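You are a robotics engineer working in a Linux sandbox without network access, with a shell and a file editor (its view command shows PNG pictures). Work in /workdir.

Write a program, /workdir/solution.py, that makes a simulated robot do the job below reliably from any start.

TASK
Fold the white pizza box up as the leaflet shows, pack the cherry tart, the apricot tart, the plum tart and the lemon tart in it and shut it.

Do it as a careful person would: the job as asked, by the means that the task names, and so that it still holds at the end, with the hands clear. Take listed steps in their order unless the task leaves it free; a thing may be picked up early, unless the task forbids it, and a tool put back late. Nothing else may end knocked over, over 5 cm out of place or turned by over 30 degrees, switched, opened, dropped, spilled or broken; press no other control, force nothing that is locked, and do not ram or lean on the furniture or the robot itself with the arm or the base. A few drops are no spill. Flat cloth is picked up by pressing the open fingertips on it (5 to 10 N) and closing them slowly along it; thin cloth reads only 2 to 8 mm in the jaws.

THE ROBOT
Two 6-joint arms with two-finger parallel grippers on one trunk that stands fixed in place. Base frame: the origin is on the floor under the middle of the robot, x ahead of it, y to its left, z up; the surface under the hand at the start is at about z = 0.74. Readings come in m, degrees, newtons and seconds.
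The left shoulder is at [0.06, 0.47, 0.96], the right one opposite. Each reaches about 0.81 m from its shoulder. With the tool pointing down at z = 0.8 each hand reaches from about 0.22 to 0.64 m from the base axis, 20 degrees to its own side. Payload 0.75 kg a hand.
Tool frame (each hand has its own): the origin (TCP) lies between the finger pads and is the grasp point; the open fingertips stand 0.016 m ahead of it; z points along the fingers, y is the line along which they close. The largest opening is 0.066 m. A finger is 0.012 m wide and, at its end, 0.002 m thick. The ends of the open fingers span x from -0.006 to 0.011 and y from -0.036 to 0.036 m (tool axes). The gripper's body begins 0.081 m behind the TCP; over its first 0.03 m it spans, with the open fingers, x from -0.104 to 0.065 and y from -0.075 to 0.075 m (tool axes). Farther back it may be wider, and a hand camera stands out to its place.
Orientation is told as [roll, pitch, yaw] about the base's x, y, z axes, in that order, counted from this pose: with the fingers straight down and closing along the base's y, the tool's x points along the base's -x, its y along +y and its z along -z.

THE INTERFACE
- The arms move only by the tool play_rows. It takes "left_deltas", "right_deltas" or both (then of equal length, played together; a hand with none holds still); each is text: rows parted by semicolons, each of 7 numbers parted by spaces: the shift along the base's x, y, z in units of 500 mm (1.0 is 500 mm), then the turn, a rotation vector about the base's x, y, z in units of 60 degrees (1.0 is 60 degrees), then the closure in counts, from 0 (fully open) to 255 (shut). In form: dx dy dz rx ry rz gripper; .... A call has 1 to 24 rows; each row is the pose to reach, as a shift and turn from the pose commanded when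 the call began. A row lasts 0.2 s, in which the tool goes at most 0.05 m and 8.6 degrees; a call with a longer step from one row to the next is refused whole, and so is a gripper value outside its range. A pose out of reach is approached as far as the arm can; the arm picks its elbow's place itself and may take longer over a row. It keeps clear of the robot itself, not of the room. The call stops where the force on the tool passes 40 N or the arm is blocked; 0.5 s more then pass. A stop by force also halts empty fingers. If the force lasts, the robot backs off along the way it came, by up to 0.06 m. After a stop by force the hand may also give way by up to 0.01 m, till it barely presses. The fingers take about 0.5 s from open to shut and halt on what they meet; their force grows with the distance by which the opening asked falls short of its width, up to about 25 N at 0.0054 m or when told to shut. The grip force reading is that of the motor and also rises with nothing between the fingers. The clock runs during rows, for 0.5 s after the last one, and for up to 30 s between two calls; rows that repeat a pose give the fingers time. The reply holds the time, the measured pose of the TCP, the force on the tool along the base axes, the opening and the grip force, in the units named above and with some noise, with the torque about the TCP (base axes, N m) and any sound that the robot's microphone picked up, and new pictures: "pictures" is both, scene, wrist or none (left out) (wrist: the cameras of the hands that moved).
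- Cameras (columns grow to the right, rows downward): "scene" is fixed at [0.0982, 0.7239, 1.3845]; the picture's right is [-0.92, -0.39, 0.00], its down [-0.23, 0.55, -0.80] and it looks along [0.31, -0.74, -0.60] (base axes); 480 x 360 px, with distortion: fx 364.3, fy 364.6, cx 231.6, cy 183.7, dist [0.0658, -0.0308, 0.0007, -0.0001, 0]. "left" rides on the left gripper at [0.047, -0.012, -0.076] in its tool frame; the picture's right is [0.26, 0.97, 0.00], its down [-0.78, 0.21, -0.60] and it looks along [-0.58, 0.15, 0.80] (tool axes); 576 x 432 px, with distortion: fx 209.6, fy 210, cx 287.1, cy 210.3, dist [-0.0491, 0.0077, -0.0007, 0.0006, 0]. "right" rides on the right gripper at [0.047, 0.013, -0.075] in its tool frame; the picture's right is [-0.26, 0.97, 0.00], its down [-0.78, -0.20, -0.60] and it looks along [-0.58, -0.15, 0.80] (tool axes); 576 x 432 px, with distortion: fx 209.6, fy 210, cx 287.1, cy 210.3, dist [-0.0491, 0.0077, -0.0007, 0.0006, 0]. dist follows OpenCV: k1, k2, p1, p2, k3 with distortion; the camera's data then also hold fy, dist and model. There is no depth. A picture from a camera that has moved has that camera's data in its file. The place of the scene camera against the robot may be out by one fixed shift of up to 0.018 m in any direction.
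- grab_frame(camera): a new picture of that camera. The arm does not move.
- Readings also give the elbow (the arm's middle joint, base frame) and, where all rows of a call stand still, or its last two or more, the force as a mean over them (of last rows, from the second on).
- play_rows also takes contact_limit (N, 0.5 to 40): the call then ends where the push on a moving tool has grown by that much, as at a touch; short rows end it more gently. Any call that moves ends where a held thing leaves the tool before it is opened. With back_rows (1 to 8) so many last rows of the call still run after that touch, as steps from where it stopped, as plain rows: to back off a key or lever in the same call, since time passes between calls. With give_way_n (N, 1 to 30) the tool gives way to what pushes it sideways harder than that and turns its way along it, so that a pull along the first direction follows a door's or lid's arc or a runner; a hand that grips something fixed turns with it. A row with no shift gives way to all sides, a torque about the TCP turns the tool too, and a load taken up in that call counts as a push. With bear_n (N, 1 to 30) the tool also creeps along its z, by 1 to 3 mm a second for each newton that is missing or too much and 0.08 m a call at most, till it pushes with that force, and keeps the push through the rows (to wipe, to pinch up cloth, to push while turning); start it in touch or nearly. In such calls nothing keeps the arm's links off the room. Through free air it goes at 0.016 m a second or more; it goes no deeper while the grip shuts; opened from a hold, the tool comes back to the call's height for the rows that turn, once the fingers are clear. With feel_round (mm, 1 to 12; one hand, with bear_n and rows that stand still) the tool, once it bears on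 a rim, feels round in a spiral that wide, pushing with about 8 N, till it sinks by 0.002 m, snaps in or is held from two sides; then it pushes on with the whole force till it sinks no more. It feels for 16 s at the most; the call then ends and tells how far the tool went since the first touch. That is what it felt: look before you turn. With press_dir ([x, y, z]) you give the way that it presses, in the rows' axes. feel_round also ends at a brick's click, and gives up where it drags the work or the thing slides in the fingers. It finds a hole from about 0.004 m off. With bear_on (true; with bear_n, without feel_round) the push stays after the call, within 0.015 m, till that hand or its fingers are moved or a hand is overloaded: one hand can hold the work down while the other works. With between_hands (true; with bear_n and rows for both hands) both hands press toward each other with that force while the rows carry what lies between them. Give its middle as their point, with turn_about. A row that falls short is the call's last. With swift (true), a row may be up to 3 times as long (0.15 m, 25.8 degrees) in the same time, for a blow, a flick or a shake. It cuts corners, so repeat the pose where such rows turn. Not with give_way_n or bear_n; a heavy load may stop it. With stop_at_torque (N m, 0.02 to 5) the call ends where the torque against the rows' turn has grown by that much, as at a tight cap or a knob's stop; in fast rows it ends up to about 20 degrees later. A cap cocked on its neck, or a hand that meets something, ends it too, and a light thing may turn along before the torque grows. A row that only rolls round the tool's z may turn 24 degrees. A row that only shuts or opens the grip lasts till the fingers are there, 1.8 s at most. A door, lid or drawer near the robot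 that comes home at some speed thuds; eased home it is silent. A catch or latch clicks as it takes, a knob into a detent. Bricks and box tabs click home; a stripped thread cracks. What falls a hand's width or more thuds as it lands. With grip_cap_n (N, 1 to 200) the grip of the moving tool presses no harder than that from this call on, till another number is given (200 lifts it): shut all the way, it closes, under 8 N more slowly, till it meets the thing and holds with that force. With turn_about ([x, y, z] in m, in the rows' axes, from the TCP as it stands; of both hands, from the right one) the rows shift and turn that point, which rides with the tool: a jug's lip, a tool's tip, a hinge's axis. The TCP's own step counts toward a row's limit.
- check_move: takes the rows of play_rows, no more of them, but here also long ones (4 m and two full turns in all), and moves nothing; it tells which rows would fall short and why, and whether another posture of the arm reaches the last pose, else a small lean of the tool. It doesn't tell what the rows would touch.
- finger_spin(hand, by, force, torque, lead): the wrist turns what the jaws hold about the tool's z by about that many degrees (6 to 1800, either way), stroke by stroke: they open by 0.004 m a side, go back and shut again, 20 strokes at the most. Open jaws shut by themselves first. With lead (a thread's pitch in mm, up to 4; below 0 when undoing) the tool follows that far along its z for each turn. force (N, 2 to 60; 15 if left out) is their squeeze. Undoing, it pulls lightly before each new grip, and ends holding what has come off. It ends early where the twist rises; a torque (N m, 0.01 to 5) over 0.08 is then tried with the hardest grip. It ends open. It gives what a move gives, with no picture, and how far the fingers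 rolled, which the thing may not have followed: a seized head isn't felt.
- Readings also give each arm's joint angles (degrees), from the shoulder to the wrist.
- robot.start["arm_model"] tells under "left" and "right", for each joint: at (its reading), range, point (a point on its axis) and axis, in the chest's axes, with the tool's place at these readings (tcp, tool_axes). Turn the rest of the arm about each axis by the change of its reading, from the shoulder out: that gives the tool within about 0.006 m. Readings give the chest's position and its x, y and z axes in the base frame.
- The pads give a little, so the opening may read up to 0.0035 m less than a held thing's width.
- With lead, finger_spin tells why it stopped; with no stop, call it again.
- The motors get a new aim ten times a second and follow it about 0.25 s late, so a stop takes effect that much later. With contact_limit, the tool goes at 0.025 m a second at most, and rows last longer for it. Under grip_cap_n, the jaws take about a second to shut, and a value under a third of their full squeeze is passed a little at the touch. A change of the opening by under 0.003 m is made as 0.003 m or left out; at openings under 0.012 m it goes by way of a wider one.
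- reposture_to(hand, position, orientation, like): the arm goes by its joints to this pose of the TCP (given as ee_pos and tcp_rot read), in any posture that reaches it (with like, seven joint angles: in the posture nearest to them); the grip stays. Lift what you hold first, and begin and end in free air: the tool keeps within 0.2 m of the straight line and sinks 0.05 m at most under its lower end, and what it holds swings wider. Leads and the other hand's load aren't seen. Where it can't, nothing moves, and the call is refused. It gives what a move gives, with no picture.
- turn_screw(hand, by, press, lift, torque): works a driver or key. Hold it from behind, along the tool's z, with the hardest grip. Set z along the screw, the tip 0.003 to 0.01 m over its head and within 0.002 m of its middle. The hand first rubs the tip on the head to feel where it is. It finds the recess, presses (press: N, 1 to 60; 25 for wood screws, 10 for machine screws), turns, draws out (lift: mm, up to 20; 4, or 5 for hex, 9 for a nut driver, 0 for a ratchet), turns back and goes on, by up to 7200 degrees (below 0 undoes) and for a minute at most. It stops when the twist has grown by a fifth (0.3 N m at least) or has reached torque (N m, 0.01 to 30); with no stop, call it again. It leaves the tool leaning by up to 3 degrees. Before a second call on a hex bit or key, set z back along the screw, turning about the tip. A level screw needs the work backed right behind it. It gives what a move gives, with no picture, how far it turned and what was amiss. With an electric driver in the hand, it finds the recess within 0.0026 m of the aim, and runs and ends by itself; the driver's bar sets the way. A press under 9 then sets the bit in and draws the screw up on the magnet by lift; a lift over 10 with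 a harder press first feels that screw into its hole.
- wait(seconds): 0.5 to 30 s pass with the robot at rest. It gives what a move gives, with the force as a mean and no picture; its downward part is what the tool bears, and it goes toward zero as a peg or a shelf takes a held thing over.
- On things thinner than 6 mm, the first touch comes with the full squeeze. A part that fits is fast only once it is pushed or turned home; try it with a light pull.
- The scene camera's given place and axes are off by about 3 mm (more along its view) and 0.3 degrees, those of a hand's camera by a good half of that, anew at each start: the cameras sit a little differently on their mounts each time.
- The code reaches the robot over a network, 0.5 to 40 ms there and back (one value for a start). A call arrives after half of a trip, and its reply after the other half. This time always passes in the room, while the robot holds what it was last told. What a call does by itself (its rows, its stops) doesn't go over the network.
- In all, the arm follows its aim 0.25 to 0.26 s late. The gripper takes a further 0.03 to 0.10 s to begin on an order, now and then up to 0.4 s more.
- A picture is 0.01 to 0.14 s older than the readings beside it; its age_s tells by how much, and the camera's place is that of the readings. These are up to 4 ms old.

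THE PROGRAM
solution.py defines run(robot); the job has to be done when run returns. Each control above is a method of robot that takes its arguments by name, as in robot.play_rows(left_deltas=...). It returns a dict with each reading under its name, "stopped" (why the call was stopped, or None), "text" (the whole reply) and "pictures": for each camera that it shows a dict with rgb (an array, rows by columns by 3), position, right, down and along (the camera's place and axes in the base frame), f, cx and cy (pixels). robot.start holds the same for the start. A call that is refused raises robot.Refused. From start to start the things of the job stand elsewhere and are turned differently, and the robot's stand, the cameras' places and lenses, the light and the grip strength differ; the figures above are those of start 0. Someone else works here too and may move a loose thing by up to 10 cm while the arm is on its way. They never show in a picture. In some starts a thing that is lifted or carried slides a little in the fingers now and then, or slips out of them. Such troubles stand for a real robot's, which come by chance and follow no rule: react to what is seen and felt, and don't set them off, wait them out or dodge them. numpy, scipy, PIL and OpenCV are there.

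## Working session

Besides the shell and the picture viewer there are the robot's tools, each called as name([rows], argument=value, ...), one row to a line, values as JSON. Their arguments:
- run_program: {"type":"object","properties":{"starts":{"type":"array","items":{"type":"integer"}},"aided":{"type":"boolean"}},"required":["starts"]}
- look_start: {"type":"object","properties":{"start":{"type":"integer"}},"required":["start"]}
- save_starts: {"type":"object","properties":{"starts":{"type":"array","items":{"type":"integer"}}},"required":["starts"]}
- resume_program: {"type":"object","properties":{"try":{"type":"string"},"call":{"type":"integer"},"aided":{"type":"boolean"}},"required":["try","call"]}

Start 0 reads:
time: 0.0
left_ee_pos: [0.3877, 0.155, 0.9712]
left_tcp_rot: [0.5, 0.6, -0.1]
left_wrist_force: [-0.1, -0.1, -0.2]
left_moment: [0.01, -0.01, -0.01]
left_width: 0.0661
left_finger_force: 0.0
left_joint angles: [43.8, 20.5, 0.0, 78.9, 0.1, 81.4, 43.7]
left_elbow: [0.176, 0.358, 1.2201]
right_ee_pos: [0.3321, -0.1229, 0.9821]
right_tcp_rot: [-0.5, 0.4, 0.0]
right_wrist_force: [-0.3, -0.7, -0.2]
right_moment: [0.03, -0.03, -0.04]
right_width: 0.0661
right_finger_force: 0.0
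right_joint angles: [51.9, 17.5, 0.0, 81.3, 0.0, 81.8, 51.8]
right_elbow: [0.1509, -0.3539, 1.2281]
chest position: [-0.0, -0.0001, 0.9599]
chest axes: [[1.0, -0.0004, 0.0], [0.0004, 1.0, 0.0], [0.0, 0.0, 1.0]]
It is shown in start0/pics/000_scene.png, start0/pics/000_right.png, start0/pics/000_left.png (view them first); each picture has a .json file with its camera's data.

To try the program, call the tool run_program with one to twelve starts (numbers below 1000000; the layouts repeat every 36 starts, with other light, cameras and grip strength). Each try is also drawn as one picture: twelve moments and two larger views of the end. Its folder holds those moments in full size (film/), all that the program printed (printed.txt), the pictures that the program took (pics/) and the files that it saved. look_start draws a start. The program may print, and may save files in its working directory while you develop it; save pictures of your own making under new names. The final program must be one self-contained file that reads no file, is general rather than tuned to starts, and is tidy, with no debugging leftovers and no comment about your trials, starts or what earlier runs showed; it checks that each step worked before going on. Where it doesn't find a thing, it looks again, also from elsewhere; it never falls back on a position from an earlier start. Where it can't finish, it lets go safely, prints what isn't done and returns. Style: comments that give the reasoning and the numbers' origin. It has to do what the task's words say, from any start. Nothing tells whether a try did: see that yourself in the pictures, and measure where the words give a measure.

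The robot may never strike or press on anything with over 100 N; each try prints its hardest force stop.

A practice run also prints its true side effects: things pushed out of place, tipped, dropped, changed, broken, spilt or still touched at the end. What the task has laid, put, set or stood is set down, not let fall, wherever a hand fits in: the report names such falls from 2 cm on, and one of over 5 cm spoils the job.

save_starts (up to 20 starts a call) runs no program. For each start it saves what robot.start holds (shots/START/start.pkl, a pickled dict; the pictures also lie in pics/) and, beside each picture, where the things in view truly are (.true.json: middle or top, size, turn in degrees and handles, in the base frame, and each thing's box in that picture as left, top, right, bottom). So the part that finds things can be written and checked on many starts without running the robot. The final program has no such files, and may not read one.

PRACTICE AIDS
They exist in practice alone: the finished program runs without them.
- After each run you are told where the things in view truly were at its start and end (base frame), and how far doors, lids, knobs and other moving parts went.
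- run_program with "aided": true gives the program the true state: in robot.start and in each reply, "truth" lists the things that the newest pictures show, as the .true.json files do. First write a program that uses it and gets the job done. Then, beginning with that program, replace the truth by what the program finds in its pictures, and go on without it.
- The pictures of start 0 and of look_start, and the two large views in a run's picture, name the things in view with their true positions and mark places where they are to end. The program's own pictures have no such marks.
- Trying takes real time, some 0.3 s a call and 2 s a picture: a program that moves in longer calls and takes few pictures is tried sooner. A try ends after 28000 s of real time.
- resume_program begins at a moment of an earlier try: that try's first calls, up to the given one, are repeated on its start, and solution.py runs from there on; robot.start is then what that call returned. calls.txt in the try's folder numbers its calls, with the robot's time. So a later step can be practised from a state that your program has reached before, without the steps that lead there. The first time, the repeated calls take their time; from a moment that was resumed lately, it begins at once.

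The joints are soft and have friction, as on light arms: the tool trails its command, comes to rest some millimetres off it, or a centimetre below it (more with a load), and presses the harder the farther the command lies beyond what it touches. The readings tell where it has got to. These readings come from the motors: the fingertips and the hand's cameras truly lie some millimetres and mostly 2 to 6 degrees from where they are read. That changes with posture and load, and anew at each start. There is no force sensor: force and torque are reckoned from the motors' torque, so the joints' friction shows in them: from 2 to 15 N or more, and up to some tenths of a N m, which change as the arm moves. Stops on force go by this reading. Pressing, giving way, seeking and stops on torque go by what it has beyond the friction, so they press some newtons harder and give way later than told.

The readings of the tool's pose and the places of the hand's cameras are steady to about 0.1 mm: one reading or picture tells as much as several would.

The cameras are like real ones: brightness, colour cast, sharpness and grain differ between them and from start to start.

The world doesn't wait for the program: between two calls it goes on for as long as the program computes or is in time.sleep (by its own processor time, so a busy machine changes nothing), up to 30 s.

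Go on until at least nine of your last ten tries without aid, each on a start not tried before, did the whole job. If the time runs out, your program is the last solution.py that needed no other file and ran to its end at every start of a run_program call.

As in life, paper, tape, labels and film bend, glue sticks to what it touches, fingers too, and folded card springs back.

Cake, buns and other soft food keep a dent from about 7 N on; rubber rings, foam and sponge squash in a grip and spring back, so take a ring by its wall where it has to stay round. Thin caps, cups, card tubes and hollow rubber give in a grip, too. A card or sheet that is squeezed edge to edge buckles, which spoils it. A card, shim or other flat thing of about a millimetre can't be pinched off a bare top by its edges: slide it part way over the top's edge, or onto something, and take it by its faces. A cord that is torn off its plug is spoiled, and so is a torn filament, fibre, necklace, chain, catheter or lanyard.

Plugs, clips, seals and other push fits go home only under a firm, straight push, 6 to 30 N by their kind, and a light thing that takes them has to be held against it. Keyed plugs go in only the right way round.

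```bash
cd /workdir && ls -laR . | head -50 && cat start0/pics/*.json; nproc; free -g; python3 -c "import cv2, scipy, numpy; print(cv2.__version__, scipy.__version__, numpy.__version__)"
```

```text
.:
total 16
drwxr-xr-x  4 agent agent 4096 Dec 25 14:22 .
drwxr-xr-x 22 root  root  4096 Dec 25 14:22 ..
drwxr-xr-x  2 agent agent 4096 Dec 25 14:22 pics
drwxr-xr-x  3 agent agent 4096 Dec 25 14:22 start0

./pics:
total 8
drwxr-xr-x 2 agent agent 4096 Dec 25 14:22 .
drwxr-xr-x 4 agent agent 4096 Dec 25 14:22 ..

./start0:
total 12
drwxr-xr-x 3 agent agent 4096 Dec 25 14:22 .
drwxr-xr-x 4 agent agent 4096 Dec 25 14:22 ..
drwxr-xr-x 2 agent agent 4096 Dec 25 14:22 pics

./start0/pics:
total 984
drwxr-xr-x 2 agent agent   4096 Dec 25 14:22 .
drwxr-xr-x 3 agent agent   4096 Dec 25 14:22 ..
-rw-r--r-- 1 agent agent    275 Jan  1  1970 000_left.json
-rw-r--r-- 1 agent agent 386433 Jan  1  1970 000_left.png
-rw-r--r-- 1 agent agent    279 Jan  1  1970 000_right.json
-rw-r--r-- 1 agent agent 348973 Jan  1  1970 000_right.png
-rw-r--r-- 1 agent agent    277 Jan  1  1970 000_scene.json
-rw-r--r-- 1 agent agent 244601 Jan  1  1970 000_scene.png
{"position": [0.3419, 0.1414, 1.046], "right": [-0.2541, 0.9671, 0.0107], "down": [0.783, 0.1992, 0.5893], "along": [0.5678, 0.1581, -0.8079], "f": 209.6, "cx": 287.1, "cy": 210.3, "fy": 210.0, "dist": [-0.0491, 0.0077, -0.0007, 0.0006, 0], "model": "radial", "age_s": 0.098}{"position": [0.285, -0.1097, 1.0571], "right": [0.2557, 0.9666, -0.0116], "down": [0.7803, -0.1993, 0.5929], "along": [0.5709, -0.1606, -0.8052], "f": 209.6, "cx": 287.1, "cy": 210.3, "fy": 210.0, "dist": [-0.0491, 0.0077, -0.0007, 0.0006, 0], "model": "radial", "age_s": 0.092}{"position": [0.0982, 0.7239, 1.3845], "right": [-0.9218, -0.3876, 0.0], "down": [-0.2318, 0.5512,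 -0.8015], "along": [0.3106, -0.7389, -0.598], "f": 364.3, "cx": 231.6, "cy": 183.7, "fy": 364.6, "dist": [0.0658, -0.0308, 0.0007, -0.0001, 0], "model": "radial", "age_s": 0.077}2
               total        used        free      shared  buff/cache   available
Mem:               3           0           3           0           0           3
Swap:              0           0           0
4.12.0 1.16.1 2.3.5
```

View /workdir/start0/pics/000_scene.png

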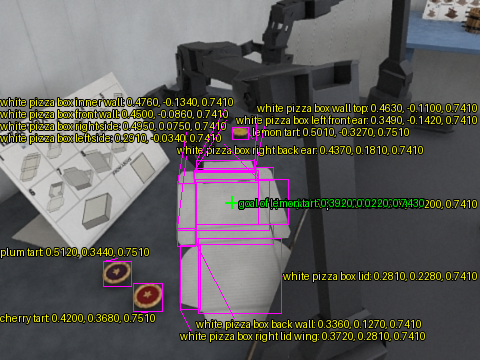

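View /workdir/start0/pics/000_right.png

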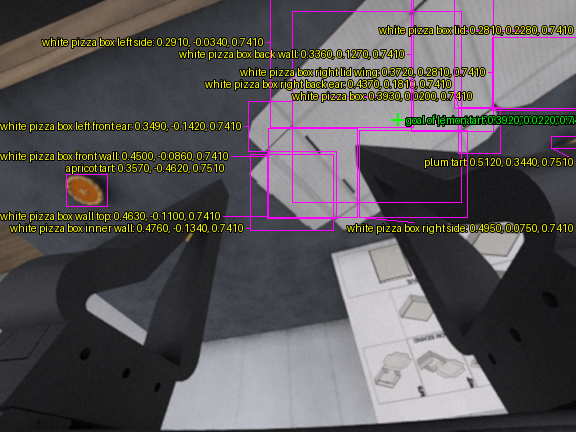

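View /workdir/start0/pics/000_left.png

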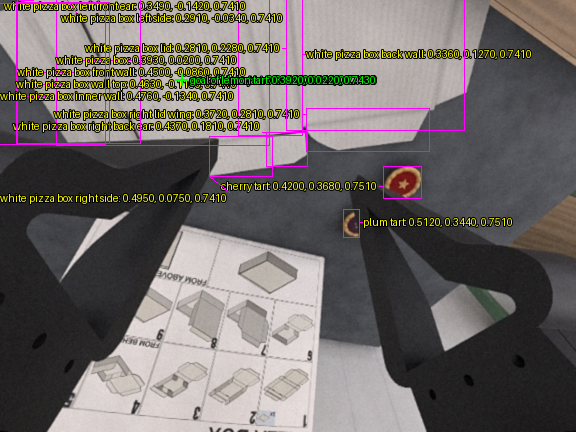

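save_starts(starts=[0,1,2,3,4,5,6,7,8,9,10,11,12,13,14,15,16,17,18,19])

```text
shots/0: start.pkl, pics/000_scene.true.json, pics/000_right.true.json, pics/000_left.true.json
shots/1: start.pkl, pics/000_scene.true.json, pics/000_right.true.json, pics/000_left.true.json
shots/2: start.pkl, pics/000_scene.true.json, pics/000_right.true.json, pics/000_left.true.json
shots/3: start.pkl, pics/000_scene.true.json, pics/000_right.true.json, pics/000_left.true.json
shots/4: start.pkl, pics/000_scene.true.json, pics/000_right.true.json, pics/000_left.true.json
shots/5: start.pkl, pics/000_scene.true.json, pics/000_right.true.json, pics/000_left.true.json
shots/6: start.pkl, pics/000_scene.true.json, pics/000_right.true.json, pics/000_left.true.json
shots/7: start.pkl, pics/000_scene.true.json, pics/000_right.true.json, pics/000_left.true.json
shots/8: start.pkl, pics/000_scene.true.json, pics/000_right.true.json, pics/000_left.true.json
shots/9: start.pkl, pics/000_scene.true.json, pics/000_right.true.json, pics/000_left.true.json
shots/10: start.pkl, pics/000_scene.true.json, pics/000_right.true.json, pics/000_left.true.json
shots/11: start.pkl, pics/000_scene.true.json, pics/000_right.true.json, pics/000_left.true.json
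shots/12: start.pkl, pics/000_scene.true.json, pics/000_right.true.json, pics/000_left.true.json
shots/13: start.pkl, pics/000_scene.true.json, pics/000_right.true.json, pics/000_left.true.json
shots/14: start.pkl, pics/000_scene.true.json, pics/000_right.true.json, pics/000_left.true.json
shots/15: start.pkl, pics/000_scene.true.json, pics/000_right.true.json, pics/000_left.true.json
shots/16: start.pkl, pics/000_scene.true.json, pics/000_right.true.json, pics/000_left.true.json
shots/17: start.pkl, pics/000_scene.true.json, pics/000_right.true.json, pics/000_left.true.json
shots/18: start.pkl, pics/000_scene.true.json, pics/000_right.true.json, pics/000_left.true.json
shots/19: start.pkl, pics/000_scene.true.json, pics/000_right.true.json, pics/000_left.true.json
```

save_starts(starts=[20,21,22,23,24,25,26,27,28,29,30,31,32,33,34,35])

```text
shots/20: start.pkl, pics/000_scene.true.json, pics/000_right.true.json, pics/000_left.true.json
shots/21: start.pkl, pics/000_scene.true.json, pics/000_right.true.json, pics/000_left.true.json
shots/22: start.pkl, pics/000_scene.true.json, pics/000_right.true.json, pics/000_left.true.json
shots/23: start.pkl, pics/000_scene.true.json, pics/000_right.true.json, pics/000_left.true.json
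shots/24: start.pkl, pics/000_scene.true.json, pics/000_right.true.json, pics/000_left.true.json
shots/25: start.pkl, pics/000_scene.true.json, pics/000_right.true.json, pics/000_left.true.json
shots/26: start.pkl, pics/000_scene.true.json, pics/000_right.true.json, pics/000_left.true.json
shots/27: start.pkl, pics/000_scene.true.json, pics/000_right.true.json, pics/000_left.true.json
shots/28: start.pkl, pics/000_scene.true.json, pics/000_right.true.json, pics/000_left.true.json
shots/29: start.pkl, pics/000_scene.true.json, pics/000_right.true.json, pics/000_left.true.json
shots/30: start.pkl, pics/000_scene.true.json, pics/000_right.true.json, pics/000_left.true.json
shots/31: start.pkl, pics/000_scene.true.json, pics/000_right.true.json, pics/000_left.true.json
shots/32: start.pkl, pics/000_scene.true.json, pics/000_right.true.json, pics/000_left.true.json
shots/33: start.pkl, pics/000_scene.true.json, pics/000_right.true.json, pics/000_left.true.json
shots/34: start.pkl, pics/000_scene.true.json, pics/000_right.true.json, pics/000_left.true.json
shots/35: start.pkl, pics/000_scene.true.json, pics/000_right.true.json, pics/000_left.true.json
```

```bash
cd /workdir && ls shots/0 shots/0/pics; cat shots/0/pics/000_scene.true.json; echo; python3 -c "
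import pickle,pprint
d=pickle.load(open('shots/0/start.pkl','rb'))
for k,v in d.items():
    if k=='pictures':
        for c,p in v.items(): print(c,{kk:(vv if kk!='rgb' else vv.shape) for kk,vv in p.items()})
    else: print(k); pprint.pprint(v,width=200)
"
```

```text
shots/0:
pics
start.pkl

shots/0/pics:
000_left.json
000_left.png
000_left.true.json
000_right.json
000_right.png
000_right.true.json
000_scene.json
000_scene.png
000_scene.true.json
{"time_s": 0.0, "things": [{"name": "white pizza box", "centre": [0.393, 0.02, 0.741], "size": [0.183, 0.193, 0.003], "yaw": 28.0, "tilt": 0, "foot_top_z": [0.74, 0.743], "box": [195, 179, 269, 230]}, {"name": "cherry tart", "centre": [0.42, 0.368, 0.751], "size": [0.056, 0.056, 0.022], "yaw": 51.0, "tilt": 0, "foot_top_z": [0.74, 0.762], "box": [133, 283, 162, 311]}, {"name": "white pizza box inside", "top": [0.392, 0.022, 0.743], "size": [0.156, 0.156], "yaw": 28.0}, {"name": "apricot tart", "centre": [0.357, -0.462, 0.751], "size": [0.056, 0.056, 0.022], "yaw": -123.0, "tilt": 0, "foot_top_z": [0.74, 0.762]}, {"name": "plum tart", "centre": [0.512, 0.344, 0.751], "size": [0.056, 0.056, 0.022], "yaw": -88.0, "tilt": 0, "foot_top_z": [0.74, 0.762], "box": [103, 261, 131, 286]}, {"name": "lemon tart", "centre": [0.501, -0.327, 0.751], "size": [0.056, 0.056, 0.022], "yaw": -112.0, "tilt": 0, "foot_top_z": [0.74, 0.762], "box": [232, 127, 248, 139]}, {"name": "white pizza box right back ear", "centre": [0.437, 0.181, 0.741], "handles": [[0.424, 0.197, 0.741]], "moves": "turns", "axis": [0.88, 0.47, 0.0], "pivot": [0.451, 0.157, 0.741], "now": 0.0, "shut_open": [90.0, 0.0], "box": [177, 228, 195, 246]}, {"name": "white pizza box back wall", "centre": [0.336, 0.127, 0.741], "moves": "turns", "axis": [0.88, 0.47, 0.0], "pivot": [0.347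, 0.105, 0.741], "now": -0.0, "shut_open": [90.0, 0.0], "box": [196, 224, 273, 244]}, {"name": "white pizza box left front ear", "centre": [0.349, -0.142, 0.741], "handles": [[0.368, -0.158, 0.741]], "moves": "turns", "axis": [-0.88, -0.47, 0.0], "pivot": [0.335, -0.117, 0.741], "now": -0.0, "shut_open": [90.0, 0.0], "box": [255, 167, 273, 180]}, {"name": "white pizza box left side", "centre": [0.291, -0.034, 0.741], "moves": "turns", "axis": [-0.47, 0.88, 0.0], "pivot": [0.312, -0.023, 0.741], "now": 0.0, "shut_open": [90.0, 0.0], "box": [258, 179, 288, 224]}, {"name": "white pizza box right lid wing", "centre": [0.372, 0.281, 0.741], "handles": [[0.379, 0.297, 0.741]], "moves": "turns", "axis": [0.47, -0.88, 0.0], "pivot": [0.357, 0.27, 0.741], "now": 0.0, "shut_open": [90.0, 0.0], "box": [180, 245, 200, 309]}, {"name": "white pizza box lid", "centre": [0.281, 0.228, 0.741], "moves": "turns", "axis": [0.88, 0.47, 0.0], "pivot": [0.324, 0.148, 0.741], "now": 0.0, "shut_open": [90.0, 0.0], "box": [198, 238, 281, 313]}, {"name": "white pizza box right side", "centre": [0.495, 0.075, 0.741], "moves": "turns", "axis": [0.47, -0.88, 0.0], "pivot": [0.473, 0.064, 0.741], "now": 0.0, "shut_open": [90.0, 0.0], "box": [177, 183, 196, 230]}, {"name": "white pizza box front wall", "centre": [0.45, -0.086, 0.741], "moves": "turns", "axis": [-0.88, -0.47, 0.0], "pivot": [0.439, -0.065, 0.741], "now": -0.0, "shut_open": [90.0, 0.0], "box": [194, 170, 258, 182]}, {"name": "white pizza box wall top", "centre": [0.463, -0.11, 0.741], "moves": "turns", "axis": [-0.88, -0.47, 0.0], "pivot": [0.461, -0.107, 0.741], "now": -0.0, "shut_open": [90.0, 0.0], "box": [196, 168, 254, 172]}, {"name": "white pizza box inner wall", "centre": [0.476, -0.134, 0.741], "handles": [[0.483, -0.148, 0.741]],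 "moves": "turns", "axis": [-0.88, -0.47, 0.0], "pivot": [0.465, -0.113, 0.741], "now": 0.0, "shut_open": [90.0, 0.0], "box": [196, 160, 254, 171]}]}
stopped
None
text
('time: 0.0\n'
 'left_ee_pos: [0.3877, 0.155, 0.9712]\n'
 'left_tcp_rot: [0.5, 0.6, -0.1]\n'
 'left_wrist_force: [-0.1, -0.1, -0.2]\n'
 'left_moment: [0.01, -0.01, -0.01]\n'
 'left_width: 0.0661\n'
 'left_finger_force: 0.0\n'
 'left_joint angles: [43.8, 20.5, 0.0, 78.9, 0.1, 81.4, 43.7]\n'
 'left_elbow: [0.176, 0.358, 1.2201]\n'
 'right_ee_pos: [0.3321, -0.1229, 0.9821]\n'
 'right_tcp_rot: [-0.5, 0.4, 0.0]\n'
 'right_wrist_force: [-0.3, -0.7, -0.2]\n'
 'right_moment: [0.03, -0.03, -0.04]\n'
 'right_width: 0.0661\n'
 'right_finger_force: 0.0\n'
 'right_joint angles: [51.9, 17.5, 0.0, 81.3, 0.0, 81.8, 51.8]\n'
 'right_elbow: [0.1509, -0.3539, 1.2281]\n'
 'chest position: [-0.0, -0.0001, 0.9599]\n'
 'chest axes: [[1.0, -0.0004, 0.0], [0.0004, 1.0, 0.0], [0.0, 0.0, 1.0]]')
time
0.0
left_ee_pos
[0.3877, 0.155, 0.9712]
left_tcp_rot
[0.5, 0.6, -0.1]
left_wrist_force
[-0.1, -0.1, -0.2]
left_moment
[0.01, -0.01, -0.01]
left_width
0.0661
left_finger_force
0.0
left_joint angles
[43.8, 20.5, 0.0, 78.9, 0.1, 81.4, 43.7]
left_elbow
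[0.176, 0.358, 1.2201]
right_ee_pos
[0.3321, -0.1229, 0.9821]
right_tcp_rot
[-0.5, 0.4, 0.0]
right_wrist_force
[-0.3, -0.7, -0.2]
right_moment
[0.03, -0.03, -0.04]
right_width
0.0661
right_finger_force
0.0
right_joint angles
[51.9, 17.5, 0.0, 81.3, 0.0, 81.8, 51.8]
right_elbow
[0.1509, -0.3539, 1.2281]
chest position
[-0.0, -0.0001, 0.9599]
chest axes
[[1.0, -0.0004, 0.0], [0.0004, 1.0, 0.0], [0.0, 0.0, 1.0]]
scene {'position': array([0.0982, 0.7239, 1.3845]), 'right': array([-0.9218, -0.3876,  0.    ]), 'down': array([-0.2318,  0.5512, -0.8015]), 'along': array([ 0.3106, -0.7389, -0.598 ]), 'f': 364.3, 'cx': 231.6, 'cy': 183.7, 'fy': 364.6, 'dist': array([ 0.0658, -0.0308,  0.0007, -0.0001,  0.    ]), 'model': 'radial', 'age_s': 0.077, 'rgb': (360, 480, 3)}
right {'position': array([ 0.285 , -0.1097,  1.0571]), 'right': array([ 0.2557,  0.9666, -0.0116]), 'down': array([ 0.7803, -0.1993,  0.5929]), 'along': array([ 0.5709, -0.1606, -0.8052]), 'f': 209.6, 'cx': 287.1, 'cy': 210.3, 'fy': 210.0, 'dist': array([-0.0491,  0.0077, -0.0007,  0.0006,  0.    ]), 'model': 'radial', 'age_s': 0.092, 'rgb': (432, 576, 3)}
left {'position': array([0.3419, 0.1414, 1.046 ]), 'right': array([-0.2541,  0.9671,  0.0107]), 'down': array([0.783 , 0.1992, 0.5893]), 'along': array([ 0.5678,  0.1581, -0.8079]), 'f': 209.6, 'cx': 287.1, 'cy': 210.3, 'fy': 210.0, 'dist': array([-0.0491,  0.0077, -0.0007,  0.0006,  0.    ]), 'model': 'radial', 'age_s': 0.098, 'rgb': (432, 576, 3)}
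arm_model
{'left': {'at': [43.8, 20.55, 0.0, 78.86, 0.11, 81.4, 43.68],
          'axis': [[0.0, 0.0, -1.0], [0.6921, 0.7218, 0.0], [0.0, 0.0, 0.0], [0.6921, 0.7218, 0.0], [-0.7121, 0.6828, 0.1635], [0.6919, 0.722, -0.0019], [0.0115, -0.0084, 0.9999]],
          'point': [[0.06, 0.47, -0.048], [0.06, 0.47, 0.0], [0.06, 0.47, 0.0], [0.1763, 0.3585, 0.26], [0.3187, 0.222, 0.2273], [0.3899, 0.1537, 0.211], [0.3887, 0.1546, 0.1062]],
          'range': [[-175.0, 175.0], [-104.0, 70.0], [0.0, 0.0], [2.0, 178.0], [-175.0, 175.0], [-105.0, 126.0], [-175.0, 175.0]],
          'slides': [False, False, False, False, False, False, False],
          'tcp': [0.3877, 0.1554, 0.0112],
          'tool_axes': [[-0.9999, 0.001, 0.0107], [0.0011, 1.0, 0.0084], [-0.0107, 0.0084, -0.9999]]},
 'right': {'at': [51.93, 17.54, 0.0, 81.35, 0.01, 81.82, 51.83],
           'axis': [[0.0, 0.0, 1.0], [-0.7873, 0.6166, 0.0], [0.0, 0.0, 0.0], [-0.7873, 0.6166, 0.0], [0.6092, 0.7778, -0.1545], [-0.7872, 0.6166, 0.0002], [-0.0078, -0.0095, -0.9999]],
           'point': [[0.06, -0.47, -0.0481], [0.06, -0.47, 0.0], [0.06, -0.47, 0.0], [0.1508, -0.3541, 0.2681], [0.2726, -0.1986, 0.2372], [0.3335, -0.1208, 0.2217], [0.3327, -0.1218, 0.117]],
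           'range': [[-175.0, 175.0], [-104.0, 70.0], [0.0, 0.0], [2.0, 178.0], [-175.0, 175.0], [-105.0, 126.0], [-175.0, 175.0]],
           'slides': [False, False, False, False, False, False, False],
           'tcp': [0.3321, -0.1227, 0.022],
           'tool_axes': [[-1.0, -0.0008, 0.007], [-0.0009, 1.0, -0.0095], [-0.007, -0.0095, -0.9999]]}}
```

```bash
cd /workdir && mkdir -p w && python3 -c "
import pickle,numpy as np,cv2
ims=[]
for s in range(36):
    d=pickle.load(open(f'shots/{s}/start.pkl','rb'))
    im=d['pictures']['scene']['rgb'][:,:,::-1].copy()
    cv2.putText(im,str(s),(5,25),0,0.8,(0,255,255),2)
    ims.append(im)
for k in range(3):
    cv2.imwrite(f'w/scenes{k}.png',np.vstack([np.hstack(ims[k*12+r*4:k*12+r*4+4]) for r in range(3)]))
d=pickle.load(open(f'shots/0/start.pkl','rb'))
for c in ['scene','left','right']:
    cv2.imwrite(f'w/s0_{c}.png',cv2.resize(d['pictures'][c]['rgb'][:,:,::-1],None,fx=3,fy=3,interpolation=cv2.INTER_CUBIC))
"
```

```text
(no output)
```

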